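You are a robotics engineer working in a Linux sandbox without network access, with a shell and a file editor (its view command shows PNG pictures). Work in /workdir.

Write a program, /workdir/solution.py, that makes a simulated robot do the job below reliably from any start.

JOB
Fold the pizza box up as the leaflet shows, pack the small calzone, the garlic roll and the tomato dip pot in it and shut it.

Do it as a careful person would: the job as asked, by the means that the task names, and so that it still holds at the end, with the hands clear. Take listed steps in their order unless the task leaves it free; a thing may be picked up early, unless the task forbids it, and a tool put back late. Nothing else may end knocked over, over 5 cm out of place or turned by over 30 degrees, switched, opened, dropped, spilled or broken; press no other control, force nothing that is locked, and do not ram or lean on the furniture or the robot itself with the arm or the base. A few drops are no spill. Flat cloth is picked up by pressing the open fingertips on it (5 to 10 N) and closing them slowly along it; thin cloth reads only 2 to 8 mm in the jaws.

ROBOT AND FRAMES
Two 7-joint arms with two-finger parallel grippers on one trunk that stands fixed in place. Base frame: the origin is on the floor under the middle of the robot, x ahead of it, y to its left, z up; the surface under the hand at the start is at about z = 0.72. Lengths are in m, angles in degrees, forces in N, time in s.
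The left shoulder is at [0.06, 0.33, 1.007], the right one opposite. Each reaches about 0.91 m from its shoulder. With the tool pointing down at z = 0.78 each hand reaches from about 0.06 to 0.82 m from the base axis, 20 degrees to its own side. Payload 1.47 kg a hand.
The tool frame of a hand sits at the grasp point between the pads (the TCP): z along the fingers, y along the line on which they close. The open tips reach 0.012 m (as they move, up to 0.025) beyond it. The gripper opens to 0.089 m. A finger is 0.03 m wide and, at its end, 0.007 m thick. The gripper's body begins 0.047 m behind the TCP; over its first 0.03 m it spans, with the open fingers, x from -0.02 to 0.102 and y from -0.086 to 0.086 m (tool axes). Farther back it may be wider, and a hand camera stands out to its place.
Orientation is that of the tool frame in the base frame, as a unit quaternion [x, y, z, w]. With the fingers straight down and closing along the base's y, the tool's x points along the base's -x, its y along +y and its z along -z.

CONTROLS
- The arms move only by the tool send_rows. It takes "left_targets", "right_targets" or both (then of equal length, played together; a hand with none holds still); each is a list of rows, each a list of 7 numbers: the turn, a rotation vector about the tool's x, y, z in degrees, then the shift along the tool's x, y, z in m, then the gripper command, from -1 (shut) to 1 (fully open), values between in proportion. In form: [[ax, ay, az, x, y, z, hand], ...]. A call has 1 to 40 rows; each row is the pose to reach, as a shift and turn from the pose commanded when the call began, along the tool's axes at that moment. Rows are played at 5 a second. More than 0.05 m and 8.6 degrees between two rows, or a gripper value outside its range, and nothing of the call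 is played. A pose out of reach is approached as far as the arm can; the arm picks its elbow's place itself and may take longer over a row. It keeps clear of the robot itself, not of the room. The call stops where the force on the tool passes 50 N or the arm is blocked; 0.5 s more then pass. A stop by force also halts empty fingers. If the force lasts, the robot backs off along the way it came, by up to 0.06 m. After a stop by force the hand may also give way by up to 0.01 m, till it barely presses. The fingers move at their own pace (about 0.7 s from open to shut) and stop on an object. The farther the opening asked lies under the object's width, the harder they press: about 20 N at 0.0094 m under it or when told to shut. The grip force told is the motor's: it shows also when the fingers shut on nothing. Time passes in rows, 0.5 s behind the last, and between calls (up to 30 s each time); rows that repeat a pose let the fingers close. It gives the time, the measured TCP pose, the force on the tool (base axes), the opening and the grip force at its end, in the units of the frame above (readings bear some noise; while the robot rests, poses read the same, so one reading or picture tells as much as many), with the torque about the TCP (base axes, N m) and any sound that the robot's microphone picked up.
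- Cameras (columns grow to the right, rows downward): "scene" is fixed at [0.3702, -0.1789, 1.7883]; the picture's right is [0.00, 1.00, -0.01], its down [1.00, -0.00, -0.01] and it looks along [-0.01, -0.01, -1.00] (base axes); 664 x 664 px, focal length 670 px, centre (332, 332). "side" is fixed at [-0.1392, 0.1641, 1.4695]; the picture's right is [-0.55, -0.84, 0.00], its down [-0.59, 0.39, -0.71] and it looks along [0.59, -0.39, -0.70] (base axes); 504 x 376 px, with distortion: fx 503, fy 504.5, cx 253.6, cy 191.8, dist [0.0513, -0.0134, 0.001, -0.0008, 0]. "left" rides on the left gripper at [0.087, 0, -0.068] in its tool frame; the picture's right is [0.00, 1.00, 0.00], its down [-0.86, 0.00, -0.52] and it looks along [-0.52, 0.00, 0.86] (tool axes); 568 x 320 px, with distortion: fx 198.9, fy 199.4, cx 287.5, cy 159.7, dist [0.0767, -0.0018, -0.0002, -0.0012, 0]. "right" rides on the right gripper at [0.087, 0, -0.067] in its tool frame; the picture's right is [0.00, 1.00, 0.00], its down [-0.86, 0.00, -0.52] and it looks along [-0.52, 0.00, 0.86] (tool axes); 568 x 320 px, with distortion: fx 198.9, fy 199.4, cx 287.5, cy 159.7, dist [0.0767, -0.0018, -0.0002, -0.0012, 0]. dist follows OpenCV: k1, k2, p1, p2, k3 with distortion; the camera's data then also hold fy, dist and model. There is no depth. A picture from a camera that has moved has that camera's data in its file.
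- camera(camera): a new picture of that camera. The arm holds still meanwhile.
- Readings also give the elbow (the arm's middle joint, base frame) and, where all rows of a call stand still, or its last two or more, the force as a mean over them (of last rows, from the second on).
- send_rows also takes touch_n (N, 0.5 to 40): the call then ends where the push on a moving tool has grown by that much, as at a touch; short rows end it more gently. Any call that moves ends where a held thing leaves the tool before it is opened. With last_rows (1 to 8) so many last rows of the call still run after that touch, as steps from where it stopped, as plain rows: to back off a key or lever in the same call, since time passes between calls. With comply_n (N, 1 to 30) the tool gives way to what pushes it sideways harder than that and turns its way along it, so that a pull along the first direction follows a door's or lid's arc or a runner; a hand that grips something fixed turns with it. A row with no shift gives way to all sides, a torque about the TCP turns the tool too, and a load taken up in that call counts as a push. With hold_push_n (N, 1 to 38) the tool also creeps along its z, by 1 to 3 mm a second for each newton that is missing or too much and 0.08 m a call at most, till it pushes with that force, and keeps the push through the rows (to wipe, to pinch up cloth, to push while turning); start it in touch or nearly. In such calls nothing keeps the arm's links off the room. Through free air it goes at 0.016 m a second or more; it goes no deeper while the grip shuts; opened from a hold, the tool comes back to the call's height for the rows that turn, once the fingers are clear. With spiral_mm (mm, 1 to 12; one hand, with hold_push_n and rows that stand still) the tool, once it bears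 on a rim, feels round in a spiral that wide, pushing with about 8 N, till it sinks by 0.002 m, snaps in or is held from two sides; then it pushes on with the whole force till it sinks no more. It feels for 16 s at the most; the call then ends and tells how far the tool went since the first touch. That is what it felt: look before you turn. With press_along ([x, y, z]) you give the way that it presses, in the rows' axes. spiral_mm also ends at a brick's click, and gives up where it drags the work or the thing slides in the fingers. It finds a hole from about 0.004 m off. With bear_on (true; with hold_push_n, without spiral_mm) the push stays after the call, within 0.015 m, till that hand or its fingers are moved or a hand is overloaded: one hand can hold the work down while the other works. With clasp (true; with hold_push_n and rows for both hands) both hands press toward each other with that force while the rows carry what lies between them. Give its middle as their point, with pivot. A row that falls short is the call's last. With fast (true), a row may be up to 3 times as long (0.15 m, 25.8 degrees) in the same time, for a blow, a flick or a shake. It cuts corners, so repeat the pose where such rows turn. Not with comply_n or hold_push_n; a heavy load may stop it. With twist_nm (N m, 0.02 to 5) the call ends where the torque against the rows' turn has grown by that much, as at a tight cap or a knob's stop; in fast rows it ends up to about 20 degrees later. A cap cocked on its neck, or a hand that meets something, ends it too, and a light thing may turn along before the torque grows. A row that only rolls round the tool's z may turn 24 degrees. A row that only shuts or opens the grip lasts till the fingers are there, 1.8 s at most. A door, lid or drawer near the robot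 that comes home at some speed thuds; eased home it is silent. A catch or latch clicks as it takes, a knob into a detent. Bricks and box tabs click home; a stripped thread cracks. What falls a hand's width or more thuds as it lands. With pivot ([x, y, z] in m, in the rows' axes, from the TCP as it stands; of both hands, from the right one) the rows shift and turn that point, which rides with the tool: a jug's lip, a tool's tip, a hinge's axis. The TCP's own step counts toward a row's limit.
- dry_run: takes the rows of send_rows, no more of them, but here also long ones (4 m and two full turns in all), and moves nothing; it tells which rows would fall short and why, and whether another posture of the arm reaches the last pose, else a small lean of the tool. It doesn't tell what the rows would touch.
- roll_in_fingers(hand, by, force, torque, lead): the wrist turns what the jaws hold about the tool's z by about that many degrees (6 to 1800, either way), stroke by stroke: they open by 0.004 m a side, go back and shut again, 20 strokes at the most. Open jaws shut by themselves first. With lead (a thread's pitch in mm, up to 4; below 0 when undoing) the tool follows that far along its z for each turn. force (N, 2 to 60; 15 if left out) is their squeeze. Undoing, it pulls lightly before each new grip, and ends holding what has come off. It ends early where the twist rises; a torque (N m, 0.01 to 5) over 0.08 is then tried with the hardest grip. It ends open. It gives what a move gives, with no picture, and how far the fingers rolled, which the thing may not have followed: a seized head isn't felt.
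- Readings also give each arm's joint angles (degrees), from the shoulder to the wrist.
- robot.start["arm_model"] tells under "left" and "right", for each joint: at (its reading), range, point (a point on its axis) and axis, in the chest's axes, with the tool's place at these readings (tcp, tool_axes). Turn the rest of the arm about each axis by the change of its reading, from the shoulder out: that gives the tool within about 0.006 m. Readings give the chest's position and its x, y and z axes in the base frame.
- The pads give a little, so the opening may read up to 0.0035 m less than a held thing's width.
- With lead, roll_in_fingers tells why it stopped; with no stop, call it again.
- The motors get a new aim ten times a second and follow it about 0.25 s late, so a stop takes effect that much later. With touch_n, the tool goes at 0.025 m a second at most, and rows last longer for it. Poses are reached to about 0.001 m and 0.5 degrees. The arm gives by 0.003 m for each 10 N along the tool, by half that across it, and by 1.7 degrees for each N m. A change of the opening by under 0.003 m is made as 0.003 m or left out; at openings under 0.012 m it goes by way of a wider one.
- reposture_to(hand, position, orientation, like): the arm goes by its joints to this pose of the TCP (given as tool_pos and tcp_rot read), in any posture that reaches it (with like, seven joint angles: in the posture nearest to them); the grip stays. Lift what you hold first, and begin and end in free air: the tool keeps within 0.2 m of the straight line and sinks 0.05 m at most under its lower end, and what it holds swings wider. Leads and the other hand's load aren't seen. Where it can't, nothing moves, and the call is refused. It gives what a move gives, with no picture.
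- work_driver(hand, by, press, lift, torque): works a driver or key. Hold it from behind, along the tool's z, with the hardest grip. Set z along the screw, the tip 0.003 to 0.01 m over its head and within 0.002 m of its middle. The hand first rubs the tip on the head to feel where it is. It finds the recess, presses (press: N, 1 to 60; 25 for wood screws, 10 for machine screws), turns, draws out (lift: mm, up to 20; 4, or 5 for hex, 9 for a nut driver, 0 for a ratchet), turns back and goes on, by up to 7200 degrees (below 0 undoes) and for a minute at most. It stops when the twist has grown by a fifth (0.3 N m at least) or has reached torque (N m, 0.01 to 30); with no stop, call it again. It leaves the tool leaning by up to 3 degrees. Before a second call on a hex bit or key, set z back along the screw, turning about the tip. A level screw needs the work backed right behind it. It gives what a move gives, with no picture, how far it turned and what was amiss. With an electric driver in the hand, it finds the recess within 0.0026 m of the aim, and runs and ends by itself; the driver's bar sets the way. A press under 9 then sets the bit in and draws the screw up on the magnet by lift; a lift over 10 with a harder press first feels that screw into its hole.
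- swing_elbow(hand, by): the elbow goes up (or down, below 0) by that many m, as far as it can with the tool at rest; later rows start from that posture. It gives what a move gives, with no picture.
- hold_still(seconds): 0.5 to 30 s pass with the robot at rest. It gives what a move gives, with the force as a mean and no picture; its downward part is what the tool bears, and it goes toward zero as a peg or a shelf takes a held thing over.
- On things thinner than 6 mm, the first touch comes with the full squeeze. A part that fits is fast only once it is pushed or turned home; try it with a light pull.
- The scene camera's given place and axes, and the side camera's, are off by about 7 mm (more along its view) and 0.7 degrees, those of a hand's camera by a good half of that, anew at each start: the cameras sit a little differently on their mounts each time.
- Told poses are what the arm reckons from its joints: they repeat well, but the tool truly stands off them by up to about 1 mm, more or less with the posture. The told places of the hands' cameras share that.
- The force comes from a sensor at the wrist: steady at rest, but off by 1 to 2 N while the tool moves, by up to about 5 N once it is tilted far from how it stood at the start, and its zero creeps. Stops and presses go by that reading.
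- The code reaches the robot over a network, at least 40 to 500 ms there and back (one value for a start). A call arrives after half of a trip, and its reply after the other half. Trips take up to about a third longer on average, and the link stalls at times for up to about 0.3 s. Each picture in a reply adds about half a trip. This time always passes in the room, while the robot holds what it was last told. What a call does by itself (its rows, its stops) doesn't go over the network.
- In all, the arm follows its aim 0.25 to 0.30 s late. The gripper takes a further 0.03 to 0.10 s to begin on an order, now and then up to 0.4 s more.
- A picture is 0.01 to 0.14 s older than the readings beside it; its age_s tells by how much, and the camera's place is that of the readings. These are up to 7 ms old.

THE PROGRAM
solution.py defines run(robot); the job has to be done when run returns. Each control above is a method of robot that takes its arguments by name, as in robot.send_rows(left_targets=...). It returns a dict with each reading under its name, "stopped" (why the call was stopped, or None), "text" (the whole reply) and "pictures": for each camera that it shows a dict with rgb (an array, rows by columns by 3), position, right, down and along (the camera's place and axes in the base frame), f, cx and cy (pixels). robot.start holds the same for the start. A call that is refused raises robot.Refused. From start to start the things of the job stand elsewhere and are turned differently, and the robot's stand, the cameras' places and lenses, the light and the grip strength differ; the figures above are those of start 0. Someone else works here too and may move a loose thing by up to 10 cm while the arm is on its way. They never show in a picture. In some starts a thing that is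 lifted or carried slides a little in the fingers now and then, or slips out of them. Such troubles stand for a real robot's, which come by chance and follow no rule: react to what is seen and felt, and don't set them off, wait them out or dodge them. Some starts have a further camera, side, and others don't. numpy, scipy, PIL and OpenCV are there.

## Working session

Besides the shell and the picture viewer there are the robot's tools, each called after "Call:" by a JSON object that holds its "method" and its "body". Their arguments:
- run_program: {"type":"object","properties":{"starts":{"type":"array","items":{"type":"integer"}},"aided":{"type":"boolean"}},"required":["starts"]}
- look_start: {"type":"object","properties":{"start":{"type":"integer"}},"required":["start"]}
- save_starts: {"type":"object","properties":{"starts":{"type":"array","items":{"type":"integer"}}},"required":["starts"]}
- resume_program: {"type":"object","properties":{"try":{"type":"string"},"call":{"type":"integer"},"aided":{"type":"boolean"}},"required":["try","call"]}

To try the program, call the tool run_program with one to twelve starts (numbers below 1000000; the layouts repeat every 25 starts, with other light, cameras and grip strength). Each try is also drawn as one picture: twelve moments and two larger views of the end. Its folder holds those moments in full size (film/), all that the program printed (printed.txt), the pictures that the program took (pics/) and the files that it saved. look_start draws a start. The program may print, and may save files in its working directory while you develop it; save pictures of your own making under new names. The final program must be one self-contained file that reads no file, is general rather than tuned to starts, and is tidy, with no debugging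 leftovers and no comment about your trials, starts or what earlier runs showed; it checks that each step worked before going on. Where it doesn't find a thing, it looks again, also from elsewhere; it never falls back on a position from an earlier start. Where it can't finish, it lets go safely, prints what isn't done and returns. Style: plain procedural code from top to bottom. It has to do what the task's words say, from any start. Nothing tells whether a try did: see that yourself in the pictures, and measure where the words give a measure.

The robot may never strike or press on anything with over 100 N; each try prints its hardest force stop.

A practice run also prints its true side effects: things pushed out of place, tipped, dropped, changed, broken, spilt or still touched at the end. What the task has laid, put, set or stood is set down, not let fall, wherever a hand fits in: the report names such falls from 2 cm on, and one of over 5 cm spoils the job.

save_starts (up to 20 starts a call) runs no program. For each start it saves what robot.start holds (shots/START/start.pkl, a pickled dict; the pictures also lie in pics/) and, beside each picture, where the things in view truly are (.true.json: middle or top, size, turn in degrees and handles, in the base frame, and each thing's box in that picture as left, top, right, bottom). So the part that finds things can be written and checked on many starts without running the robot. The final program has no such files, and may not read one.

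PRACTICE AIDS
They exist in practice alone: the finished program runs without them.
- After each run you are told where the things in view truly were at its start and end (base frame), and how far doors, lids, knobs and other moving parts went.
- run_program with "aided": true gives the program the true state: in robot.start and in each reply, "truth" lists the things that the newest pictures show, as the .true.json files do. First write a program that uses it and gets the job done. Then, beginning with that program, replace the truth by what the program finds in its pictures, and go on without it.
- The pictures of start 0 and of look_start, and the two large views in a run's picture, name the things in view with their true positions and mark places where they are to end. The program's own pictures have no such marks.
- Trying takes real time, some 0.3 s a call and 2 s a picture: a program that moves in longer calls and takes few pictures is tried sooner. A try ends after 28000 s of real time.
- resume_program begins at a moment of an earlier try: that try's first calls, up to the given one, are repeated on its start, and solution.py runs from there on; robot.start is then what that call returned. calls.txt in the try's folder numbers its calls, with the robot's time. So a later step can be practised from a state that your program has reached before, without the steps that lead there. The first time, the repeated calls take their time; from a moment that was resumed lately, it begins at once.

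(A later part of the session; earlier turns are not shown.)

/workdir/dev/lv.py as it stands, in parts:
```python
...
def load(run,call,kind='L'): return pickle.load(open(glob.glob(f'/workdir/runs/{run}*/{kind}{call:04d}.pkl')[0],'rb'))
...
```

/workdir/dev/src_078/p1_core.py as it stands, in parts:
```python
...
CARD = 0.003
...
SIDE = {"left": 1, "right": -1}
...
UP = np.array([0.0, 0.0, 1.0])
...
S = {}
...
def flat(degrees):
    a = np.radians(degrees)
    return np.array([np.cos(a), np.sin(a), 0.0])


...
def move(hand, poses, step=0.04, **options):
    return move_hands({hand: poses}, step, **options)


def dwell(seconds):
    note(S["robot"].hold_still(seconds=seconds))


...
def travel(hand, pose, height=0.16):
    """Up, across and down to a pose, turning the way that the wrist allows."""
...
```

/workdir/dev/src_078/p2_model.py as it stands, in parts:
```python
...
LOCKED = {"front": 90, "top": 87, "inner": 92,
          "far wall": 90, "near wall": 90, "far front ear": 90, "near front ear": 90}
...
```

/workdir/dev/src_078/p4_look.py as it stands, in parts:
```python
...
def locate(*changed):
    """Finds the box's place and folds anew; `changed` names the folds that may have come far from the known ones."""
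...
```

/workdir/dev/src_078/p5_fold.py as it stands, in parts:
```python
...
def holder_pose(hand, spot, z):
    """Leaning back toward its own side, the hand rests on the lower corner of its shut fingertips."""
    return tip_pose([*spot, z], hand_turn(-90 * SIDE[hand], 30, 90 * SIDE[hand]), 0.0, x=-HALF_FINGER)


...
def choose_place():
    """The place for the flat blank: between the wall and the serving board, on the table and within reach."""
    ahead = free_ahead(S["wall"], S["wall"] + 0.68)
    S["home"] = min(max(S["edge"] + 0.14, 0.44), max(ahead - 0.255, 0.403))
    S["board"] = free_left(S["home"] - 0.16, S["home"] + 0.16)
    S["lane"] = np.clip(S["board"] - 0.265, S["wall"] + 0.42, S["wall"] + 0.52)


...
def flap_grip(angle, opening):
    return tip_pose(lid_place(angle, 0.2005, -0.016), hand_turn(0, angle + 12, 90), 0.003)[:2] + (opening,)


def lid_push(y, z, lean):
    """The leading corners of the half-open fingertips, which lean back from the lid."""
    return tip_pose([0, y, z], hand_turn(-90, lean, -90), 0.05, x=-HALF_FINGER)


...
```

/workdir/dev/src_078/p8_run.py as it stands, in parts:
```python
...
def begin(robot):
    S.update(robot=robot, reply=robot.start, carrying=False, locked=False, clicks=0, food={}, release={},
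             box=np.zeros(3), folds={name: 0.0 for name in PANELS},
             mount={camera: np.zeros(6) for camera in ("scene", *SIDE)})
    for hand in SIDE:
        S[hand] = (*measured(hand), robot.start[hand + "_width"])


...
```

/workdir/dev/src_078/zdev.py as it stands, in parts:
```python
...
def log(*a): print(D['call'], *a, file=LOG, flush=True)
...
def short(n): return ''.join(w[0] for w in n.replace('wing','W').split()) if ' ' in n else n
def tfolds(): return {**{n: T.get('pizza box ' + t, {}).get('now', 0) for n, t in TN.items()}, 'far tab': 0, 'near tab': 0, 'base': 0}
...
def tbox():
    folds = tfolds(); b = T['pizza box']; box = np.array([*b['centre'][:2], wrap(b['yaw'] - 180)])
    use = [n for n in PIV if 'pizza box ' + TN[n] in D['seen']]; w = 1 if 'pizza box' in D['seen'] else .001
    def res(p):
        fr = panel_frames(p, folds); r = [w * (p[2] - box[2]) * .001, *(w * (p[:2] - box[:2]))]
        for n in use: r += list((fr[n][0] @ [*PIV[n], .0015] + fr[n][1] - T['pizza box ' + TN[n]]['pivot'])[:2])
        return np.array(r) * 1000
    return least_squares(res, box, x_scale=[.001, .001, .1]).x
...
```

```bash
cd /workdir; cat src/p7_shut.py; cat src/p1_core.py
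```

```text
# ---------------------------------------------------------------- shutting the box


def guide_pose(y, z, lean):
    """The left fingertips' corners before the front wall, the hand leaning away from the lid."""
    return tip_pose([0, y, z], hand_turn(90, lean, 90), 0.05, x=-HALF_FINGER)


def lid_pose(angle, outside=0.0015):
    """The right hand's leading fingertip near the lid's free edge."""
    return tip_pose(lid_place(angle, 0.175, outside), hand_turn(0, 22, -90), 0.08, y=-0.047)


def straddle_pose(slope, y):
    """One finger behind the back wall at y, the other on the lid, which stands `slope` above level."""
    ahead, above, _ = flat(22) * 0.08
    z = 0.051 + (ahead - 0.0015) * np.tan(np.radians(slope)) - above
    return tip_pose([0, y, z], hand_turn(0, 22, -90), 0.08, y=0.04)


def bring_lid_over():
    """The left hand stops the box from sliding while the right one pushes the lid nearly down."""
    first = min(S["folds"]["back"] + S["folds"]["lid"], 110)
    travel("left", guide_pose(0.17, 0.15, 40))
    pos, rot, opening = lid_pose(first)
    travel("right", (pos + box_turn().apply([0, -0.07, 0]), rot, opening), 0.28)
    locate()
    S["release"]["left"] = guide_pose(0.165, 0.08, 10)
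    move("left", [guide_pose(0.15, 0.07, 40), guide_pose(0.13, 0.043, 40), guide_pose(0.11, 0.043, 40)], 0.01)
    move("right", [lid_pose(a) for a in np.arange(first - 8, 113, 3)], 0.012)
    if move("right", [straddle_pose(*place) for place in ((58, -0.135), (50, -0.125), (42, -0.118), (34, -0.114),
                                                          (26, -0.113), (15, -0.113))], 0.004, touch_n=15):
        raise Trouble("the lid jams")
    move("right", [straddle_pose(15, -0.107)], 0.002)
    move("left", [guide_pose(0.135, 0.045, 40), guide_pose(0.15, 0.054, 10)], 0.01)


def tuck_flap():
    """The left fingertips come in just over the front wall and hold the flap behind it while the lid is lowered.
    Tells whether they met the flap, as they do until the lid stays down."""
    move("right", [straddle_pose(15, -0.107)], 0.002)
    move("left", [guide_pose(0.15, 0.054, 10)] * 3, 0.01)
    rest = force("left")
    move("left", [guide_pose(0.125, 0.054, 10)] + [guide_pose(0.09, 0.054, 10)] * 3, 0.003)
    met = (force("left") - rest)[1] > 1.5
    lowering = range(14, -1, -1)
    move_hands({"right": [straddle_pose(slope, -0.107) for slope in lowering],
                "left": [guide_pose(y, 0.054, 10) for y in np.interp(lowering, [1, 8], [0.094, 0.09])]})
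    move("left", [guide_pose(0.11, 0.057, 10), guide_pose(0.15, 0.06, 10)], 0.005)
    move("right", [straddle_pose(-1, -0.107)], 0.001)
    dwell(5)
    return met


def shut_lid():
    """The step has worked when the lid is seen to stay down with the hands away."""
    for _ in range(3):
        try:
            make_room(*FLAPS["flap"][6:])
            bring_lid_over()
            for _ in range(4):
                if not tuck_flap():
                    break
            move("right", [shifted("right", [0, -0.01, 0.02]), shifted("right", [0, -0.02, 0.1])], 0.005)
            withdraw()
            dwell(10)
            S["folds"].update(back=88, lid=91, flap=88)
            locate("lid", "back")
        except Trouble as trouble:
            let_go("left")
            S["folds"].update(back=49, lid=42)
            recover(trouble, "back", "lid", "flap")
        if S["folds"]["back"] + S["folds"]["lid"] > 175:
            return
    raise Trouble("the lid does not stay shut")
"""Folds the flat pizza box, packs the calzone, the garlic roll and the dip pot, and shuts the box.

The box is followed by fitting a model of its panels to the pictures. Card springs back, so each panel is pushed well
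past its place while the other hand pins the box down, and is then measured and pushed again if need be.
"""
import re

import cv2
import numpy as np
from scipy.spatial.transform import Rotation as Rot

TABLE_Z = 0.72
TABLE_LENGTH = 1.0
CARD = 0.003
SHOULDER = {"left": np.array([0.06, 0.33]), "right": np.array([0.06, -0.33])}
SHOULDER_Z = 1.007
SIDE = {"left": 1, "right": -1}
OTHER = {"left": "right", "right": "left"}
FULL_OPEN = 0.0888
HALF_FINGER = 0.015
UP = np.array([0.0, 0.0, 1.0])

# The robot, its last reply, each hand's commanded pose, and all that is known of the box and the room.
S = {}


class Trouble(Exception):
    pass


# ---------------------------------------------------------------- frames and poses


def turn(axis, degrees):
    return Rot.from_rotvec(np.asarray(axis, float) * degrees, degrees=True)


def flat(degrees):
    a = np.radians(degrees)
    return np.array([np.cos(a), np.sin(a), 0.0])


def heading_of(v):
    return np.degrees(np.arctan2(v[1], v[0]))


def wrap(degrees):
    return (degrees + 180) % 360 - 180


def unit(v):
    return v / np.linalg.norm(v, axis=-1, keepdims=True)


def box_turn(box=None):
    """A box's place is (x, y, turn). Its X runs toward the far side wall and its Y toward the front wall."""
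    return turn(UP, (S["box"] if box is None else box)[2])


def to_base(point, box=None):
    box = S["box"] if box is None else box
    return np.array([box[0], box[1], TABLE_Z]) + box_turn(box).apply(point)


def to_box(point):
    return box_turn().inv().apply(np.asarray(point) - [S["box"][0], S["box"][1], TABLE_Z])


def tip_length(opening):
    """How far the fingertips reach beyond the TCP."""
    return np.sqrt(0.0533 ** 2 - (opening / 2 - 0.0097) ** 2) - 0.0283


def hand_turn(heading, lean=0.0, toward=0.0):
    """Fingers down, the camera's side toward `heading`, the wrist leaning toward `toward`."""
    return turn(flat(toward + 90), lean) * turn(UP, heading) * turn([1, 0, 0], 180)


def tip_pose(point, rot, opening, x=0.0, y=0.0, box=None):
    """The pose that puts the point (x, y) of the fingertips' plane at a point of the box frame."""
    rot = box_turn(box) * rot
    return to_base(point, box) - rot.apply([x, y, tip_length(opening)]), rot, opening


def shifted(hand, by, opening=None):
    """The hand's commanded pose, shifted along the box's axes."""
    pos, rot, now = S[hand]
    return pos + box_turn().apply(by), rot, now if opening is None else opening


def carried(hand, box, by=0.0):
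    """The hand's commanded pose, taken along with the box to another place."""
    pos, rot, opening = S[hand]
    return to_base(to_box(pos) + by, box), turn(UP, box[2] - S["box"][2]) * rot, opening


def measured(hand):
    reply = S["reply"]
    return np.array(reply[hand + "_tool_pos"]), Rot.from_quat(reply[hand + "_tcp_rot"])


def tip_place(hand):
    pos, rot = measured(hand)
    return to_box(pos + rot.apply([0, 0, tip_length(S["reply"][hand + "_width"])]))


def force(hand):
    return box_turn().inv().apply(S["reply"][hand + "_ft_force"])


# ---------------------------------------------------------------- moving the arms


def note(reply):
    S["reply"] = reply
    S["clicks"] += " ".join(re.findall("heard:.*", reply["text"])).count("click")
    return reply


def sync(hand, stopped=False):
    """Takes the measured pose as the commanded one."""
    pos, rot = measured(hand)
    _, aim, opening = S[hand]
    S[hand] = pos, rot if stopped or (aim.inv() * rot).magnitude() > 0.012 else aim, opening


def rows_through(hand, poses, step):
    pos, rot, _ = S[hand]
    rows = []
    for pose in poses:
        spin = (rot.inv() * pose[1]).as_rotvec(degrees=True)
        count = int(max(np.linalg.norm(pose[0] - pos) / step, np.linalg.norm(spin) / 8) + 0.999) or 1
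        for share in np.arange(1, count + 1) / count:
            rows.append((pos + (pose[0] - pos) * share, rot * turn(spin, share), pose[2]))
        pos, rot, _ = pose
    return rows


def move_hands(ways, step=0.04, **options):
    """Leads hands through lists of (position, turn, opening), `step` a row. Tells whether a touch ended the move."""
    rows = {hand: rows_through(hand, poses, step) for hand, poses in ways.items()}
    count = max(len(r) for r in rows.values())
    first = 0
    while first < count:
        targets, last = {}, {}
        for hand, r in rows.items():
            pos, rot, _ = S[hand]
            part = [r[min(i, len(r) - 1)] for i in range(first, min(first + 40, count))]
            targets[hand + "_targets"] = [
                [*(rot.inv() * q).as_rotvec(degrees=True).tolist(), *rot.inv().apply(p - pos).tolist(),
                 float(np.clip(2 * w / FULL_OPEN - 1, -1, 1))] for p, q, w in part]
            last[hand] = part[-1]
        reply = note(S["robot"].send_rows(**targets, **options))
        S.update(last)
        why = reply["stopped"]
        if "out of reach" in reply["text"] and max(np.linalg.norm(measured(h)[0] - S[h][0]) for h in rows) > 0.005:
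            why = why or "out of reach"
        if not why:
            first += 40
            continue
        for hand in SIDE:
            if hand in rows or f"{hand} hand" in why or "limit" in why:
                sync(hand, stopped=hand in rows)
        if "left the tool" in why:  # also told when a panel or a soft food eases off; the steps check for themselves
            first += max(int(re.search(r"row (\d+)", why).group(1)) - 2, 1)
        elif "touch_n" in options and not re.search("limit|reach", why):
            return True
        else:
            raise Trouble("a move was cut short: " + why)
    return False


def move(hand, poses, step=0.04, **options):
    return move_hands({hand: poses}, step, **options)


def dwell(seconds):
    note(S["robot"].hold_still(seconds=seconds))


def rise(hand, height):
    """Goes straight up, as far as the arm reaches."""
    lack = TABLE_Z + height - S[hand][0][2]
    try:
        if lack > 0.005:
            move(hand, [shifted(hand, UP * lack)], 0.03)
    except Trouble as trouble:
        if "reach" not in str(trouble):
            raise
    sync(hand)


def wrist_roll(hand, pos, rot):
    """The camera's heading, counted from the line that runs from the shoulder to the hand.
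    About half a turn is counted the way round that the wrist already stands."""
    bias = 0.12 * SIDE[hand] * S["reply"][hand + "_joint angles"][6]
    return wrap(heading_of(rot.apply([1, 0, 0])) - heading_of(pos[:2] - SHOULDER[hand]) - bias) + bias


def travel(hand, pose, height=0.16):
    """Up, across and down to a pose, turning the way that the wrist allows."""
    rise(hand, height)
    pos, rot, _ = S[hand]
    goal = np.append(pose[0][:2], max(pose[0][2], TABLE_Z + height))
    h0, h1 = (heading_of(r.apply([1, 0, 0])) for r in (rot, pose[1]))
    rolled = wrist_roll(hand, goal, pose[1]) - wrist_roll(hand, pos, rot)
    spin = rolled + wrap(h1 - h0 - rolled)
    rest = (rot.inv() * turn(UP, -spin) * pose[1]).as_rotvec(degrees=True)
    count = int(max(np.linalg.norm(goal - pos) / 0.045, (abs(spin) + np.linalg.norm(rest)) / 8)) + 1
    way = [(pos + (goal - pos) * s, turn(UP, spin * s) * rot * turn(rest, s), pose[2])
           for s in np.arange(1, count + 1) / count]
    move(hand, way + [pose], 0.046)
    sync(hand)


def reposture(hand, pos, rot):
    """Goes to a pose with the elbow straight above the line from the shoulder to the hand."""
    bearing = heading_of(pos[:2] - SHOULDER[hand])
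    like = [-SIDE[hand] * bearing, -10, 0, 110, 0, 70, SIDE[hand] * wrist_roll(hand, pos, rot)]
    note(S["robot"].reposture_to(hand=hand, position=pos.tolist(), orientation=rot.as_quat().tolist(),
                                 like=[float(a) for a in like]))
    S[hand] = (*measured(hand), S[hand][2])


def elbow_up(hand):
    """Brings an elbow that has swung to the side back over the arm, away from the wall."""
    if abs(S["reply"][hand + "_joint angles"][2]) > 20:
        note(S["robot"].swing_elbow(hand=hand, by=0.3))
    if abs(S["reply"][hand + "_joint angles"][2]) > 35:
        reposture(hand, *S[hand][:2])


def press_to(hand, wanted, rest):
    """Leans on what the hand touches until it pushes with the force wanted (box axes)."""
    arm = tip_place(hand) - to_box([*SHOULDER[hand], SHOULDER_Z])
    give = max(0.0011 * arm[:2] @ arm[:2], 0.0002)
    for _ in range(12):
        lack = np.asarray(wanted) + force(hand) - rest
        if np.abs(lack).max() < 2:
            break
        by = give * lack - (give - 0.0002) * unit(arm) * (unit(arm) @ lack)  # the arm is stiff along its length
        move(hand, [shifted(hand, by / max(1, np.linalg.norm(by) / 0.008))] * 2)
```

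```bash
cd /workdir; for r in runs/068_* runs/072_* runs/062_*; do echo $r; grep -A40 "===== raise_lid" $r/log.txt | grep -E "lift_lid|push_back" | sed -E 's/ l\[[^]]*\] F\[[^]]*\] w[0-9.]*//; s/raise_lid>//' | awk '{printf "%s | ", substr($0, index($0,"F"))}' | sed -E 's/ +/ /g' | cut -c1-520; echo; done 2>/dev/null | head -80
```

```text
runs/068_start1105
F[-0.2 -0.5 0.8] w69.9 | F[-0.4 -0.8 0.9] w69.9 | F[-1.1 -1.9 0.6] w2.8 g24.4 flap=102 | F[-0.8 0.8 -1.4] w2.8 g24.9 lid=13 | 686 lift_lid g22.0 | F[-0.4 -0.3 0.1] w69.9 lid=-1 flap=60 | F[-0.3 -0.6 0.3] w69.9 | F[ 0.1 -0.5 0.5] w49.9 j[ -9 -3 0 146 0 37 80] | F[ 0.2 -0.6 0.6] w49.9 | F[ 1.2 -3.7 4.9] w50.4 g0.5 lid=10 | F[ 2. -4. 0.7] w50.4 g0.4 back=90 lid=6 fbe=90 nbe=90 | 694 push_back_wall_up g21.9 | F[ 0.1 -0.7 0.6] w49.9 lid=0 | 

runs/068_start1232
F[0.1 0.4 0.8] w70.0 | F[0.2 0.4 0.9] w70.0 | F[ 1.9 -2.1 1.8] w3.2 g24.8 flap=102 | F[-2.3 -0.4 0.5] w3.2 g24.6 lid=18 flap=101 | 623 lift_lid g21.9 | F[0.2 0.3 0.7] w70.0 lid=4 flap=60 | F[0.2 0. 0.4] w70.0 | F[0.2 0.1 0.9] w50.0 j[ -6 1 -17 141 0 38 68] | F[-0. 0.5 0.7] w50.0 | F[ 0.3 -1.1 1.4] w50.4 lid=20 | F[ 1. -1.8 1. ] w50.0 back=90 lid=13 | 631 push_back_wall_up g21.8 | F[-0.2 -0. 1.1] w50.0 lid=7 | 

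runs/068_start1387

runs/068_start2158
F[ 0.2 -0.4 0.4] w70.0 | F[ 0.5 -0.9 0.5] w70.0 | F[-0.4 -0. 0.5] w2.8 g25.2 flap=102 | F[ 1.2 -1.8 2.1] w2.8 g25.0 lid=15 | 550 lift_lid g21.8 | F[ 1. -0.5 0.5] w70.0 lid=2 flap=60 | F[ 1. -0.2 0.2] w70.0 | F[ 0.4 -0.7 0.7] w50.0 j[ -8 0 -12 142 0 38 71] | F[ 0.5 -0.6 0.5] w50.0 | F[ 0.3 -2.9 0.9] w50.4 g0.7 lid=14 | F[ 1.7 -3.3 0.8] w50.4 g0.5 back=90 lid=9 fbe=90 nbe=90 | 558 push_back_wall_up g21.6 | F[ 0. -1.4 0.8] w50.0 lid=4 | 

runs/068_start600
F[-0.5 0.5 0.9] w69.6 | F[-0.5 0.4 0.7] w69.6 | F[-0.2 -0.8 0.9] w3.3 g17.6 flap=102 | F[-2.2 -0. -1.8] w2.6 g17.8 lid=14 | 626 lift_lid g15.3 | F[-1.2 0.4 0.5] w70.3 lid=-2 flap=60 | F[-0.7 0.3 0.2] w70.3 | F[-0.3 0.4 0.7] w50.5 j[-11 2 -14 140 1 38 65] | F[-0.1 0.5 0.3] w50.5 | F[ 0.2 -1. 1.6] w50.5 lid=10 | F[ 0.9 -4.1 -0.2] w50.5 back=90 lid=5 fbe=90 | 634 push_back_wall_up g14.9 | F[-0.6 0.3 0.9] w50.5 lid=0 | 

runs/068_start727
F[-0.2 -0.1 0. ] w69.8 | F[-0.2 -0.1 0.2] w69.8 | F[-1.2 1.5 2. ] w3.1 g5.2 flap=101 | F[ 1.2 0.7 -1.5] w3.9 g5.9 lid=14 flap=99 | 602 lift_lid g21.8 | F[-0.1 -0.1 0. ] w69.8 lid=-2 flap=60 | F[-0.2 -0.1 -0.2] w70.6 | F[ 0.1 -0.3 0.3] w50.3 j[-12 -1 -4 143 0 38 74] | F[-0.1 0. 0.2] w50.3 | F[-0.2 -2.6 4.2] w49.9 lid=10 | F[-0.1 -4.3 2.1] w50.3 back=90 lid=6 fbe=90 nbe=90 | F[-0.1 -4.1 2. ] w50.3 | F[-0. -0.8 0.5] w50.3 lid=0 | 

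runs/068_start853
F[0. 0. 0.2] w70.1 | F[0.3 0.2 0.1] w70.1 | F[1. 2.2 0.1] w2.8 g25.3 flap=101 | F[-1.1 -0.4 0.9] w2.8 g25.4 lid=15 | 541 lift_lid g22.1 | F[-0.2 0.1 0.1] w70.4 lid=-2 flap=60 | F[-0.1 -0. -0.1] w70.4 | F[ 0.3 -0.2 0.1] w50.5 j[ -4 1 -17 141 1 38 69] | F[ 0.1 -0.1 0.1] w50.5 | F[ 0. -2. 3.] w50.5 lid=10 | F[ 0.9 -2.9 1.4] w50.5 back=90 lid=5 fbe=90 nbe=90 | 549 push_back_wall_up g21.4 | F[ 0.4 -0.6 0.4] w50.5 lid=0 nbe=88 | 

runs/068_start979
F[-0.1 -0.2 0. ] w70.5 | F[-0.2 -0.3 -0.2] w70.5 | F[-0.2 2.6 0.1] w2.9 g24.9 flap=101 | F[-0.8 -0.4 -1.3] w2.9 g25.6 lid=14 | 545 lift_lid g21.7 | F[-0.1 -0.3 0. ] w69.9 lid=-2 flap=60 | F[ 0. -0.3 -0.1] w69.9 | F[-0.4 -0.2 -0.4] w49.9 j[ -5 1 -18 141 0 38 68] | F[-0.4 -0.1 -0.2] w49.9 | F[-0.3 -2.3 2.9] w49.9 lid=10 | F[ 0.7 -3.3 0.3] w49.9 back=90 lid=5 fbe=90 nbe=90 | 553 push_back_wall_up g22.2 | F[ 0.2 -0.7 0.2] w49.9 lid=0 | 

runs/072_start1387
F[ 0.7 -0.4 0.1] w70.0 | F[ 0.7 -0.6 0.1] w70.0 | F[ 1.9 -0.7 0.4] w2.6 g24.8 flap=101 | F[-1.4 -0.1 -1.2] w2.6 g25.2 lid=13 | 583 lift_lid g21.9 | F[ 0.7 -0.6 -0.3] w70.0 lid=-2 flap=60 | F[ 0.6 -0.7 -0.2] w70.0 | F[ 0.7 -0.8 0.3] w50.2 j[-24 4 2 137 0 39 68] | F[ 0.8 -0.8 -0.2] w50.2 | F[ 2. -3.2 3.9] w50.2 lid=10 | F[ 1.4 -4. 1.7] w50.5 back=90 lid=5 nbe=90 | 591 push_back_wall_up g21.8 | F[ 0.7 -0.6 -0.4] w50.2 lid=0 | 

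runs/072_start1501
F[0.2 1.4 0.7] w70.6 | F[0.3 1.5 0.7] w70.6 | F[0.5 4.3 0.5] w2.9 g19.8 flap=100 | F[-1.6 1.4 0.9] w3.2 g20.3 lid=14 flap=102 | 711 lift_lid g16.3 | F[0.2 1.5 0.5] w69.8 lid=-2 flap=60 | F[0.2 1.3 0.6] w69.8 | F[-0.1 1.2 0.8] w50.0 j[ 16 -1 -33 143 -1 38 74] | F[-0.1 1.4 0.6] w50.0 | F[-0.2 0.2 3.8] w50.0 lid=10 | F[ 0.8 -1.5 1.9] w50.0 back=90 lid=6 fbe=90 nbe=90 | 719 push_back_wall_up g16.3 | F[-0. 1.3 0.5] w50.0 lid=0 | 

runs/072_start1609
F[-1. -0.6 0.5] w70.1 | F[-0.7 -0.3 0.2] w70.1 | F[-0.1 1.9 0.4] w2.9 g24.9 flap=101 | F[-2.3 0.3 -2.5] w3.2 g24.8 lid=13 | 667 lift_lid g21.7 | F[-0.8 -0.5 0.1] w70.1 lid=-1 flap=60 | F[-0.9 -0.6 -0.1] w70.1 | F[-0.6 -0.1 0.2] w49.9 j[-16 -2 6 145 1 38 80] | F[-0.6 -0.5 0.3] w49.9 | F[-1.1 -2.6 2.8] w50.4 lid=10 | F[-0.3 -2.2 1.3] w50.4 back=90 lid=4 fbe=90 | 675 push_back_wall_up g21.9 | F[-0.6 -0.4 0.2] w49.9 lid=0 | 

runs/072_start1713
F[ 0.6 -0.5 0.3] w69.9 | F[ 0.6 -0.7 0.1] w70.5 | F[ 1.7 -0.8 0.3] w2.7 g25.0 flap=101 | F[-0.3 -0.6 -1.7] w2.7 g24.3 lid=13 | 589 lift_lid g22.5 | F[ 0.5 -0.7 0.2] w70.5 lid=-2 flap=60 | F[ 0.3 -0.8 -0.2] w70.5 | F[ 0.2 -0.5 -0.3] w50.4 j[ -7 3 -18 139 1 38 65] | F[ 0.7 -0.9 0.3] w50.4 | F[-0.1 -2.5 2.7] w50.4 g0.6 lid=10 | F[ 1.4 -3.7 -0.5] w50.4 g0.5 back=90 lid=5 fbe=90 nbe=90 | 597 push_back_wall_up g22.4 | F[ 0.5 -1. 0.2] w50.4 lid=0 | 

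runs/072_start1814
F[0.6 0.2 0.5] w70.5 | F[ 0.2 0.2 -0.1] w69.9 | F[ 0.8 -0.3 0.2] w4.4 g2.6 flap=97 | F[ 0.4 -0.4 -0.4] w5.6 g3.7 lid=24 flap=93 | 550 lift_lid g16.2 | F[ 0.5 -0.1 0.4] w70.5 lid=8 flap=58 | F[ 0.1 -0.1 0.2] w70.5 | F[-0. 0.4 0.5] w50.4 j[-13 -1 -3 143 0 38 74] | F[0.3 0. 0.4] w50.4 | F[ 0.5 -1.5 0.5] w50.4 lid=32 | F[ 0.7 -2.2 2.6] w50.8 back=85 lid=22 | 558 push_back_wall_up g15.6 | F[ 0.2 0.2 -0.1] w50.4 lid=12 flap=57 | 

runs/072_start1915
F[ 0.9 -0.6 0.7] w70.0 | F[ 0.9 -0.3 0. ] w70.0 | F[0.6 1. 1.6] w4.0 g5.2 flap=98 | F[ 0.7 -0.9 -0.5] w4.0 g5.1 lid=16 | 668 lift_lid g22.0 | F[ 0.7 -0.4 0.1] w70.0 lid=2 flap=58 | F[ 0.5 -0.6 0.3] w70.0 | F[ 0.2 -0.6 0.7] w50.0 j[ 4 -4 -7 146 0 37 88] | F[ 0.6 -0.6 0.7] w50.0 | F[ 0.1 -1.4 1.1] w50.4 g0.4 lid=14 | F[ 1.3 -2.7 2.4] w50.0 back=88 lid=9 fbe=89 nbe=89 | 676 push_back_wall_up g21.9 | F[ 0.9 -0.7 1.1] w50.0 lid=4 | 

runs/072_start2016
F[-0.3 -0.6 0.1] w70.4 | F[-0.5 -0.4 -0.3] w70.4 | F[-0.7 0.2 0. ] w3.2 g5.7 flap=101 | F[-0.2 -1.2 -1.2] w3.2 g5.8 lid=16 | 612 lift_lid g21.5 | F[-0.6 -0.4 -0.4] w70.0 lid=2 flap=59 | F[-0.6 -0.5 -0.7] w70.0 | F[-0.6 -0.6 0.3] w50.4 j[-12 -1 -5 143 0 38 74] | F[-0.8 -0.4 0. ] w50.4 | F[-1.3 -1.1 0.5] w50.4 g0.5 lid=16 | F[-0.4 -1.7 1.4] w50.0 back=89 lid=11 fbe=90 nbe=90 | 620 push_back_wall_up g22.3 | F[-0.6 -0.8 0.2] w50.4 lid=5 | 

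runs/072_start2117
F[0.3 0.6 0.4] w70.4 | F[-0. 0.4 0.3] w70.4 | F[-0.2 2.9 0.1] w3.2 g16.7 flap=101 | F[-1.1 0.2 -1. ] w3.2 g17.2 lid=13 | 640 lift_lid g14.3 | F[-0.1 0.2 -0.1] w70.1 lid=-2 flap=60 | F[-0.3 0.3 0.2] w70.1 | F[-0.1 0.3 0.1] w49.9 j[ -7 0 -14 142 0 38 70] | F[0.2 0.2 0.1] w49.9 | F[-0.6 -2. 3.2] w49.9 lid=9 | F[ 0. -2.6 0.9] w49.9 g0.6 back=90 lid=5 fbe=90 | 648 push_back_wall_up g14.2 | F[-0.1 0.5 0. ] w49.9 lid=0 | 

runs/062_start1
F[-0.4 -0.2 -0.4] w69.9 | F[-0.5 -0.1 -0.3] w69.9 | F[-1.2 1.5 -0.1] w3.9 g5.3 flap=99 | F[-2.4 -1. -0.6] w3.3 g4.4 lid=17 flap=100 | 671 lift_lid g22.1 | F[-0.4 -0.3 -0.3] w70.5 lid=3 flap=59 | F[-0.5 -0.1 -1.1] w70.5 | F[-0.8 0.3 -0.3] w50.4 j[ 10 -1 -27 143 -1 38 74] | F[-0.7 0.1 0. ] w50.4 | F[-0.8 -1.5 0.4] w50.4 g0.5 lid=17 | F[-0.7 -2. 0.6] w50.4 g0.5 back=88 lid=12 fbe=90 nbe=90 | 679 push_back_wall_up g21.7 | F[-0.3 -0.4 -0.1] w50.4 lid=6 | 

runs/062_start11
F[0.6 0.4 1.2] w70.4 | F[0.6 0.2 1. ] w70.4 | F[0.8 0.1 1.4] w2.8 g24.9 flap=101 | F[1. 0.2 4.5] w2.8 g24.8 lid=17 | F[2.1 0.1 4.9] w2.8 g24.5 | F[0.8 0.9 1.7] w70.4 lid=3 flap=60 | F[0.9 0.7 1.5] w70.4 | F[ 0.4 -0.4 0.9] w50.4 j[-11 -3 9 146 0 38 88] | F[ 0.5 -0.2 0.5] w50.4 | F[-0.2 -2.4 -0.7] w50.4 lid=17 | F[ 0.4 -2.9 0.5] w50.4 g0.7 back=89 lid=12 fbe=90 nbe=90 | 594 push_back_wall_up g21.8 | F[ 0.5 -0.6 0.8] w50.4 top=88 lid=6 | 

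runs/062_start13
F[0.1 0.6 0.3] w70.3 | F[0.5 0.2 0.6] w70.3 | F[-0. 1.1 0.4] w4.6 g3.9 flap=98 | F[-0.8 -0. -0.3] w4.6 g4.7 lid=20 flap=97 | 669 lift_lid g15.6 | F[0.6 0.4 0. ] w70.3 lid=6 flap=58 | F[0.4 0.5 0. ] w70.3 | F[0.3 0.3 0.6] w50.5 j[ -6 2 -18 140 1 38 65] | F[0.3 0.3 0.6] w50.5 | F[ 0.3 -1. 1.4] w50.5 lid=24 | F[ 0.6 -1.7 1.3] w50.5 back=87 lid=16 fbe=89 nbe=89 | 677 push_back_wall_up g14.8 | F[0.3 0.3 0.3] w50.5 lid=8 | 

runs/062_start14
F[-0.5 0.5 0.8] w70.3 | F[-0.4 0.6 0.7] w70.3 | F[ 0.1 -1.2 0.9] w3.2 g25.1 flap=102 | F[-4.3 1.9 1.2] w2.7 g24.9 lid=18 flap=101 | 558 lift_lid g22.0 | F[-0.7 0.9 0.8] w69.9 lid=4 flap=60 | F[-0.7 1. 0.9] w69.9 | F[-0.1 0.5 0.6] w50.0 j[-13 -1 -3 143 0 38 74] | F[0. 0.4 0.3] w50.0 | F[ 0.8 -1.1 0.5] w50.4 lid=20 | F[ 0.8 -1.1 0.7] w50.0 back=90 lid=13 nbe=90 | 566 push_back_wall_up g22.0 | F[-0.4 0.2 0.5] w50.0 lid=7 | 

runs/062_start2
F[-0.1 -0.2 0.4] w69.7 | F[-0.2 0.1 0.3] w69.7 | F[-0.5 -0. 0.3] w3.2 g4.0 flap=101 | F[-0.8 -0.2 -0.3] w4.1 g4.3 lid=18 flap=99 | 622 lift_lid g15.8 | F[-0.1 -0.2 0.2] w69.9 lid=4 flap=59 | F[-0.1 -0.4 0.2] w69.9 | F[-0.3 -0.5 -0.1] w50.0 j[-11 -1 -6 144 0 38 74] | F[-0.2 -0.1 0.6] w50.0 | F[ 0.2 -1.7 0.7] w50.5 lid=20 | F[ 0.3 -2.3 1.7] w50.5 g0.4 back=89 lid=14 nbe=90 | 630 push_back_wall_up g16.0 | F[-0.5 -0.6 0.3] w50.0 lid=7 | 

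runs/062_start3
F[-0.1 0.6 0.2] w69.8 | F[-0.5 0.6 0.3] w69.8 | F[1.3 1.8 0.3] w2.8 g21.5 flap=101 | F[-2.2 0.1 0.3] w2.8 g22.4 lid=14 | 565 lift_lid g18.8 | F[-0.3 0.7 0.4] w70.1 lid=-2 flap=60 | F[-0.4 0.5 0. ] w70.1 | F[-0.2 0.4 0.4] w49.9 j[ -4 1 -16 141 0 38 69] | F[-0.4 0.4 0.5] w49.9 | F[-0.4 -1.8 3.6] w49.9 lid=10 | F[-0.2 -2.8 2.4] w50.5 back=90 lid=5 fbe=90 nbe=90 | 573 push_back_wall_up g19.7 | F[-0.1 0.3 0.3] w49.9 lid=0 | 

runs/062_start5
F[-0.3 -0.6 -0.9] w69.6 | F[-0.6 -0.4 -0.5] w69.6 | F[-1.1 2.1 -0.7] w3.3 g18.1 flap=101 | F[-4.5 0.8 -4.1] w3.3 g18.1 lid=12 | 663 lift_lid g15.2 | F[-1.3 -0.3 -1.4] w70.0 lid=-1 flap=60 | F[-1.5 -0.2 -1.5] w70.0 | F[-0. -0.8 -0.2] w50.2 j[ -7 -2 -2 145 0 37 80] | F[-0.1 -0.9 0. ] w50.2 | F[ 1.6 -3.9 4.8] w50.2 lid=10 | F[ 2.4 -4.1 4.2] w50.2 back=90 lid=5 fbe=90 nbe=90 | F[ 2.3 -3.8 4.3] w50.2 | F[ 0.1 -1.4 0.5] w50.2 lid=0 | 

runs/062_start9
F[ 0.9 0.4 -0.5] w69.9 | F[-0.1 0.3 -0.4] w69.9 | F[ 0.4 1.4 -0.1] w5.3 g5.1 flap=95 | F[ 0.7 0.7 -0.8] w4.9 g4.5 lid=17 flap=97 | 644 lift_lid g21.7 | F[ 0.2 0.5 -0.4] w70.3 lid=4 flap=57 | F[ 0.2 0.1 -0.4] w70.3 | F[ 0.1 -0.5 0. ] w50.5 j[-18 -3 7 146 0 37 79] | F[ 0.8 0.2 -0.1] w50.5 | F[-0.9 -2. 0. ] w50.5 g0.8 lid=17 | F[ 0.6 -3.1 0.4] w50.5 back=87 lid=11 fbe=89 nbe=89 | 652 push_back_wall_up g21.9 | F[ 0.1 0.3 -0.2] w50.5 lid=6 fbe=87 | 
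```

```bash
cd /workdir; ls runs/081_start8311 | head -30; sed -n 598,628p runs/080_start8311/calls.txt | cut -c1-260; cat runs/081_start8311/log.txt | cut -c1-200 | tail -20; cat src/mk.py
```

```text
L0013.pkl
calls.txt
film
film.png
log.txt
pics
printed.txt
solution.py
state_find_box.pkl
598 1059.6 s camera
599 1060.1 s camera
600 1060.7 s camera
601 1062.8 s send_rows
602 1064.2 s send_rows
603 1074.9 s send_rows
604 1078.9 s send_rows
605 1083.8 s hold_still
606 1087.8 s send_rows
607 1089.3 s send_rows
608 1090.3 s send_rows
609 1094.5 s send_rows
610 1096.4 s send_rows
611 1105.4 s send_rows
612 1108.5 s send_rows
613 1114.2 s hold_still
614 1119.7 s send_rows
615 1120.8 s send_rows
616 1122.6 s send_rows
617 1124.1 s send_rows
618 1125.1 s send_rows
619 1126.2 s send_rows
620 1130.4 s send_rows
621 1132.3 s send_rows
622 1135.8 s send_rows
623 1136.1 s camera
624 1136.5 s camera
625 1137.0 s camera
626 1143.7 s send_rows
627 1144.0 s camera
628 1146.6 s send_rows
0 ===== find_box
1 survey>reposture  l[359.4 300.1 317.6] F[ 0.1 -0.2  0.1] w88.9 
3 survey>reposture  r[ 500.  -300.9  317.7] F[-0.2  0.   0.2] w88.9 
5 survey>travel  r*[499.7 -78.8 318. ] F[-0.1 -0.1 -0.2] w88.9 j[11  6 20 97 -2 78 31] 
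7 survey>travel  r*[ 450.  -120.2  317.9] F[-0.2  0.   0.1] w88.9 j[ 10  -8  17 111   2  76 -64] 
9 survey>travel  r*[ 330.7 -280.2  317.2] F[-0.1  0.   0. ] w88.9 j[  25  -42  -10  138   -7   83 -162] 
12 survey>travel  l*[500.7  29.8 317.7] F[ 0.2  0.1 -0.1] w88.9 j[23 11 13 90 -3 80 36] 
13   SURVEY [ 0.406 -0.069 11.191] [0.97] err[-0.4 -0.4 -0.1]  6.5s
14 stand_by>travel  l*[ 39.8 220.2 200.6] F[-0.2 -0.1  0. ] w0.0 g17.6 j[ 18 -15   8 136   3  59  36] 
15 stand_by>travel  r*[  39.8 -220.5  200.1] F[ 0.1 -0.   0. ] w0.0 g17.5 j[ -2  -6   9 127   1  58  -5] 
15 ##### 0 find_box [ 0.406 -0.069 11.191] e[0.4 0.4 0.1] el0.19 
15 PRINT The box is folded, packed and shut.
#!/usr/bin/env python3
"""mk.py [dev [to=STEP] [from=RUN:STEP]]"""
import sys,glob,pickle,os
os.chdir('/workdir/src')
s=''.join(open(f).read() for f in sorted(glob.glob('p[0-9]*.py')))
if 'dev' in sys.argv:
    o=dict(a.split('=') for a in sys.argv if '=' in a); res=first=None
    if 'from' in o:
        run,first=o['from'].split(':'); res=open(f'/workdir/runs/{run}/state_{first}.pkl','rb').read(); print('resume',run,'call',pickle.loads(res)['call'])
    s+=open('zdev.py').read()+f"RESUME={res!r}\nFIRST={first!r}\nLASTSTEP={o.get('to')!r}\n"
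    if 'extra' in o: s+=open(o['extra']).read()
open('/workdir/solution.py','w').write(s); compile(s,'s','exec'); print(len(s.split('\n')),'lines')
```

```bash
cd /workdir/src; cat > /workdir/dev/mke.py <<'E'
import pickle,sys
st=pickle.load(open('/workdir/runs/081_start8311/L0013.pkl','rb'))['after']
head=f'''
def setup(robot):
    begin(robot)
    st = pickle.loads({pickle.dumps(st)!r})
    keep = {{h: S[h] for h in SIDE}}
    S.update(st); S.update(keep); choose_place()
    S['home'], S['lane'] = max(S["edge"] + 0.12, 0.438), min(S["board"] - 0.135, S["wall"] + 0.66)
    S.update(box=np.array([0.438, 0.06, 0.0]), locked=True)
    S['folds'].update(LOCKED); S['folds'].update({{'far wing': 97, 'near wing': 98, 'far back ear': 88, 'near back ear': 88, 'far front ear': 88, 'near front ear': 88, 'far wall': 90, 'near wall': 90, 'flap': 57}})
    S['left'] = (*S['left'][:2], 0.0); S['right'] = (*S['right'][:2], 0.07)
    D['call'] = 600
def peek(tag=''):
    S['robot'].camera(camera='scene'); f = tfolds()
    log('   PEEK', tag, ' '.join(f'{{short(n)}}={{f[n]:.1f}}' for n in ('back', 'lid', 'flap', 'far wing', 'near wing', 'far back ear', 'near back ear')), tbox().round(4))
'''
open('/workdir/src/x/e8.py','w').write(head+open(sys.argv[1]).read())
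E
cat > x/b8.py <<'E'
def run(robot):
    setup(robot); locate(); peek('start')
    S['release']['left'] = holder_pose('left', (0, .045), CARD + .004)
    pos, rot, opening = flap_grip(0, 0.07)
    move("right", [(pos + UP * 0.05, rot, opening)])
    move("right", [flap_grip(0, 0.07)], 0.02)
    move("right", [flap_grip(0, opening) for opening in [*np.arange(0.064, 0, -0.006), 0.0, 0.0, 0.0]]); peek('grip')
    for part in ([5, 10, 15], [20, 25], [30, 35], [40, 45], [50, 55]):
        move("right", [flap_grip(a, 0.0) for a in part], 0.02); peek(part[-1])
    dwell(4)
    move("right", [flap_grip(a, 0.0) for a in range(50, 14, -5)] + [flap_grip(15, 0.07)] * 3, 0.02)
    move("right", [(S["right"][0] + S["right"][1].apply([0, 0, -0.05]), *S["right"][1:])], 0.02); peek('down')
    def arc(angle, back=0.0, up=0.0):
        c, s, _ = flat(angle) * 0.253
        return lid_push(-0.1065 - c - back, max(s - np.interp(angle, [15, 40], [0.025, 0.04]), 0.008) + up, 0)
    travel("right", arc(6, 0.03, 0.08))
    move("right", [arc(6, 0.03)], 0.02)
    for part in np.array_split(range(12, 62, 4), 4):
        move("right", [arc(a) for a in part], 0.01); peek(part[-1])
    for place in ((-0.2135, 0.18, 0), (-0.18, 0.185, 20), (-0.162, 0.15, 36), (-0.151, 0.108, 38), (-0.14, 0.066, 40), (-0.105, 0.067, 40)):
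        move("right", [lid_push(*place)], 0.01); peek(place)
    S['robot'].camera(camera='right')
E
python3 /workdir/dev/mke.py x/b8.py; ./mk.py dev extra=x/e8.py
```

```text
1683 lines
```

Call:
{"method": "resume_program", "body": {"try": "080_start8311", "call": 600, "aided": true}}

```text
start 8311: the program ran to its end; ended at 1124 s after 46 calls; force stops 0; side effects: pizza box is still touched; pizza box lid is still touched; picture: runs/082_start8311/film.png
truly, at the start (base frame, m): pizza box middle [0.407, -0.069, 0.721], turned -169.0 degrees; small calzone middle [0.385, 0.292, 0.748], turned 78.0 degrees; pizza box inside top [0.407, -0.07, 0.723], turned -169.0 degrees; garlic roll middle [0.502, 0.266, 0.748], turned -102.0 degrees; tomato dip pot middle [0.582, 0.248, 0.748], turned 78.0 degrees; pizza box left side middle [0.53, -0.044, 0.721], turned to 0.0 degrees (shut 90.0, open 0.0); pizza box left front ear middle [0.504, 0.086, 0.721], turned to -0.0 degrees (shut 90.0, open 0.0); serving board middle [0.468, 0.273, 0.726], turned 78.0 degrees; pizza box left back ear middle [0.555, -0.172, 0.721], turned to 0.0 degrees (shut 90.0, open 0.0); folded red t-shirt middle [0.38, 0.542, 0.751], turned -89.0 degrees; box leaflet middle [0.806, -0.065, 0.853], turned -92.0 degrees; pizza box front wall middle [0.381, 0.059, 0.721], turned to -0.0 degrees (shut 90.0, open 0.0); folded red t-shirt middle [0.388, 0.547, 0.73], turned -91.0 degrees; pizza box wall top middle [0.376, 0.086, 0.721], turned to 0.0 degrees (shut 90.0, open 0.0); pizza box back wall middle [0.433, -0.197, 0.721], turned to -0.0 degrees (shut 90.0, open 0.0); pizza box inner wall middle [0.371, 0.113, 0.721], turned to 0.0 degrees (shut 90.0, open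 0.0)
truly, at the end (base frame, m): pizza box middle [0.438, 0.06, 0.721], turned 180.0 degrees; small calzone middle [0.385, 0.292, 0.748], turned 78.0 degrees; pizza box inside top [0.438, 0.058, 0.723], turned 180.0 degrees; garlic roll middle [0.502, 0.266, 0.748], turned -102.0 degrees; tomato dip pot middle [0.582, 0.248, 0.748], turned 78.0 degrees; pizza box inner wall middle [0.439, 0.159, 0.746], turned to 91.3 degrees (shut 90.0, open 0.0); pizza box back wall middle [0.438, -0.047, 0.746], turned to 90.1 degrees (shut 90.0, open 0.0); pizza box wall top middle [0.439, 0.163, 0.77], turned to 87.9 degrees (shut 90.0, open 0.0); pizza box front wall middle [0.439, 0.167, 0.746], turned to 89.4 degrees (shut 90.0, open 0.0); pizza box lid middle [0.438, -0.039, 0.871], turned to 4.6 degrees (shut 90.0, open 0.0); pizza box right front ear middle [0.367, 0.164, 0.746], turned to 89.6 degrees (shut 90.0, open 0.0); pizza box right back ear middle [0.363, -0.043, 0.745], turned to 89.6 degrees (shut 90.0, open 0.0); pizza box left front ear middle [0.511, 0.163, 0.746], turned to 89.6 degrees (shut 90.0, open 0.0); pizza box left back ear middle [0.512, -0.044, 0.745], turned to 89.6 degrees (shut 90.0, open 0.0); pizza box right side middle [0.337, 0.06, 0.746], turned to 89.9 degrees (shut 90.0, open 0.0); pizza box left side middle [0.54, 0.059, 0.746], turned to 89.9 degrees (shut 90.0, open 0.0)
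truly, parts that move: pizza box left side turns from 90 (shut) to 0 (open) degrees: 0 at the start, 0 to 157.7 on the way, 89.9 at the end; pizza box left front ear turns from 90 (shut) to 0 (open) degrees: -0 at the start, -68.6 to 149.4 on the way, 89.6 at the end; pizza box left back ear turns from 90 (shut) to 0 (open) degrees: 0 at the start, -68.6 to 148.6 on the way, 89.6 at the end; pizza box front wall turns from 90 (shut) to 0 (open) degrees: -0 at the start, -0 to 90.6 on the way, 89.4 at the end; pizza box wall top turns from 90 (shut) to 0 (open) degrees: 0 at the start, 0 to 98.1 on the way, 87.9 at the end; pizza box back wall turns from 90 (shut) to 0 (open) degrees: -0 at the start, -0.1 to 90.1 on the way, 90.1 at the end; pizza box inner wall turns from 90 (shut) to 0 (open) degrees: 0 at the start, 0 to 108.9 on the way, 91.3 at the end; pizza box right side turns from 90 (shut) to 0 (open) degrees: 0 at the start, 0 to 157.6 on the way, 89.9 at the end
```

```bash
cd /workdir; sed -E 's/ l\[[^]]*\] F\[[^]]*\] w[0-9.]*( g[0-9.]*)?//' runs/082_start8311/log.txt | cut -c1-170
```

```text
603   LOCATE [ 0.438  0.059 -0.724] [0.94] err[ 0.1 -1.2 -0.2] flap:58/0 fW:98/0 nW:100/0 0.4s
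604    PEEK start back=0.0 lid=0.0 flap=0.0 fW=0.0 nW=0.0 fbe=86.7 nbe=88.5 [ 0.4379  0.0598 -0.5491]
605 <module>>run  r*[   0.6 -353.1   73. ] F[-0.4  0.2 -0.1] w70.0 front=89 top=88 inner=91 flap=56 fw=90 ffe=90 fbe=87 fW=97 nw=90 nfe=90 nbe=88 nW=98
606 <module>>run  r*[   1.  -354.3   22.8] F[-0.4  0.2 -0.2] w70.0 
607 <module>>run  r*[   0.6 -353.6   16.9] F[-0.   3.   1.3] w3.3 g18.9 flap=101
608    PEEK grip back=0.0 lid=-0.0 flap=100.8 fW=96.6 nW=98.5 fbe=86.7 nbe=88.5 [ 0.438   0.0598 -0.4767]
609 <module>>run  r*[   0.8 -342.    76.8] F[-1.5  2.8 -1.1] w3.3 g19.1 lid=7
610    PEEK 15 back=0.0 lid=7.3 flap=100.0 fW=96.6 nW=98.5 fbe=86.7 nbe=88.5 [ 0.438   0.0607 -0.4833]
611 <module>>run  r*[   0.2 -326.   113.9] F[-0.7  4.  -2.1] w3.3 g19.3 lid=11 flap=100
612    PEEK 25 back=0.0 lid=11.1 flap=99.7 fW=96.6 nW=98.5 fbe=86.7 nbe=88.5 [ 0.438   0.0619 -0.4811]
613 <module>>run  r*[  -0.1 -305.1  148. ] F[-2.1  3.  -2.1] w3.3 g19.1 lid=12
614    PEEK 35 back=0.0 lid=12.5 flap=100.3 fW=96.6 nW=98.5 fbe=86.7 nbe=88.5 [ 0.4379  0.0641 -0.5686]
615 <module>>run  r*[  -0.1 -278.2  178.2] F[-1.2  2.  -1.8] w3.3 g18.6 flap=101
616    PEEK 45 back=0.0 lid=13.2 flap=101.1 fW=96.6 nW=98.5 fbe=86.7 nbe=88.5 [ 0.4379  0.0676 -0.5963]
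617 <module>>run  r*[   0.2 -245.8  204.5] F[-2.3 -0.1 -0.4] w3.3 g18.9 
618    PEEK 55 back=0.0 lid=13.1 flap=101.7 fW=96.6 nW=98.5 fbe=86.7 nbe=88.5 [ 0.4382  0.0721 -0.4873]
619 <module>>run  
620 <module>>run  r*[   0.4 -340.5   82.6] F[-0.8 -0.   0. ] w70.0 lid=-2 flap=60
621 <module>>run  r*[   0.6 -318.   126.6] F[-0.8 -0.2  0. ] w70.0 
622    PEEK down back=0.0 lid=-1.5 flap=59.9 fW=96.6 nW=98.5 fbe=86.7 nbe=88.5 [ 0.4383  0.0603 -0.3718]
623 travel>rise  j[  23   18    1  138   70   29 -131] r*[   0.3 -318.2  142.8] F[-0.9  0.2 -0.1] w70.0 j[ -4  -1  29 134 -27  61  42] 
624 run>travel  j[  23   18    1  138   70   29 -131] r*[   0.6 -403.3   88.1] F[-0.5  0.4 -0.5] w49.9 j[-18  -5  15 148   2  37  87] 
625 <module>>run  r*[  -0.1 -402.7    7.8] F[-0.5  0.3 -0.2] w49.9 
626 <module>>run  r*[  -0.3 -352.4   72.8] F[-0.8 -0.8 -0.1] w49.9 lid=2 flap=68
627    PEEK 24 back=0.0 lid=2.1 flap=67.9 fW=96.6 nW=98.4 fbe=86.7 nbe=88.5 [ 0.4383  0.0628 -0.3833]
628 <module>>run  r*[  -0.6 -327.5  113. ] F[-1.3 -4.8  2.4] w50.4 g1.2 lid=7 flap=64
629    PEEK 36 back=0.0 lid=7.0 flap=64.4 fW=96.6 nW=98.4 fbe=86.7 nbe=88.5 [ 0.4383  0.0657 -0.3994]
630 <module>>run  r*[   0.2 -291.6  149.9] F[-0.9 -3.4  2.3] w50.4 g1.1 lid=12 flap=61
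631    PEEK 48 back=0.0 lid=12.1 flap=61.3 fW=96.6 nW=98.4 fbe=86.7 nbe=88.5 [ 0.4384  0.0705 -0.3194]
632 <module>>run  r*[  -0.7 -248.1  179.7] F[-0.1 -1.4  0.9] w49.9 lid=14 flap=60
633    PEEK 60 back=0.0 lid=13.6 flap=60.2 fW=96.6 nW=98.4 fbe=86.7 nbe=88.5 [ 0.4384  0.0766 -0.3501]
634 <module>>run  r*[  -0.3 -228.7  180.6] F[-0.1 -0.9  0.1] w49.9 lid=12
635    PEEK (-0.2135, 0.18, 0) back=0.0 lid=12.1 flap=59.8 fW=96.6 nW=98.4 fbe=86.7 nbe=88.5 [ 0.4384  0.0795 -0.3646]
636 <module>>run  r*[  -0.1 -194.4  180.2] F[-0.6 -0.4 -1.3] w49.9 lid=11
637    PEEK (-0.18, 0.185, 20) back=0.0 lid=10.7 flap=59.7 fW=96.5 nW=98.4 fbe=86.7 nbe=88.5 [ 0.4385  0.0823 -0.3295]
638 <module>>run  r*[  -0.1 -174.3  141.7] F[-0.9 -0.5 -0.3] w49.9 lid=9
639    PEEK (-0.162, 0.15, 36) back=0.0 lid=8.9 flap=59.5 fW=96.5 nW=98.4 fbe=86.7 nbe=88.5 [ 0.4385  0.0837 -0.3357]
640 <module>>run  r*[  -0.4 -162.    98.5] F[-0.9  0.1 -0.9] w49.9 back=63 lid=10
641    PEEK (-0.151, 0.108, 38) back=62.6 lid=9.7 flap=59.5 fW=96.5 nW=98.4 fbe=86.7 nbe=88.5 [ 0.4385  0.0596 -0.2568]
642 <module>>run  r*[   0.3 -151.7   56.8] F[-0.5 -0.5 -0.1] w49.9 lid=8 fbe=88
643    PEEK (-0.14, 0.066, 40) back=61.9 lid=7.8 flap=59.5 fW=96.5 nW=98.4 fbe=87.8 nbe=88.5 [ 0.4385  0.0595 -0.2563]
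644 <module>>run  r*[   0.4 -117.    57.9] F[-0.4 -1.5  0.5] w49.9 g0.5 back=90 lid=5 fbe=90 nbe=90
645    PEEK (-0.105, 0.067, 40) back=90.1 lid=4.6 flap=59.5 fW=96.5 nW=98.4 fbe=89.6 nbe=89.6 [ 0.4384  0.0596 -0.2673]
```

```bash
cd /workdir/src
cat > x/b8.py <<'E'
def run(robot):
    setup(robot); locate()
    S['release']['left'] = holder_pose('left', (0, .045), CARD + .004)
    pos, rot, opening = flap_grip(0, 0.07)
    move("right", [(pos + UP * 0.05, rot, opening)])
    move("right", [flap_grip(0, 0.07)], 0.02)
    for tag, seq in (('A', np.arange(0.064, 0, -0.006)), ('B', np.arange(0.064, 0.015, -0.006)), ('C', np.arange(0.064, 0.009, -0.006))):
        for i in range(7):
            move("right", [flap_grip(0, opening) for opening in [*seq, 0.0, 0.0, 0.0]])
            log('GRIP', tag, S['reply']['right_width'], S['reply']['right_finger_force'], round(tfolds()['flap']))
            move("right", [flap_grip(0, 0.07)] * 3)
E
python3 /workdir/dev/mke.py x/b8.py; ./mk.py dev extra=x/e8.py
```

```text
1672 lines
```

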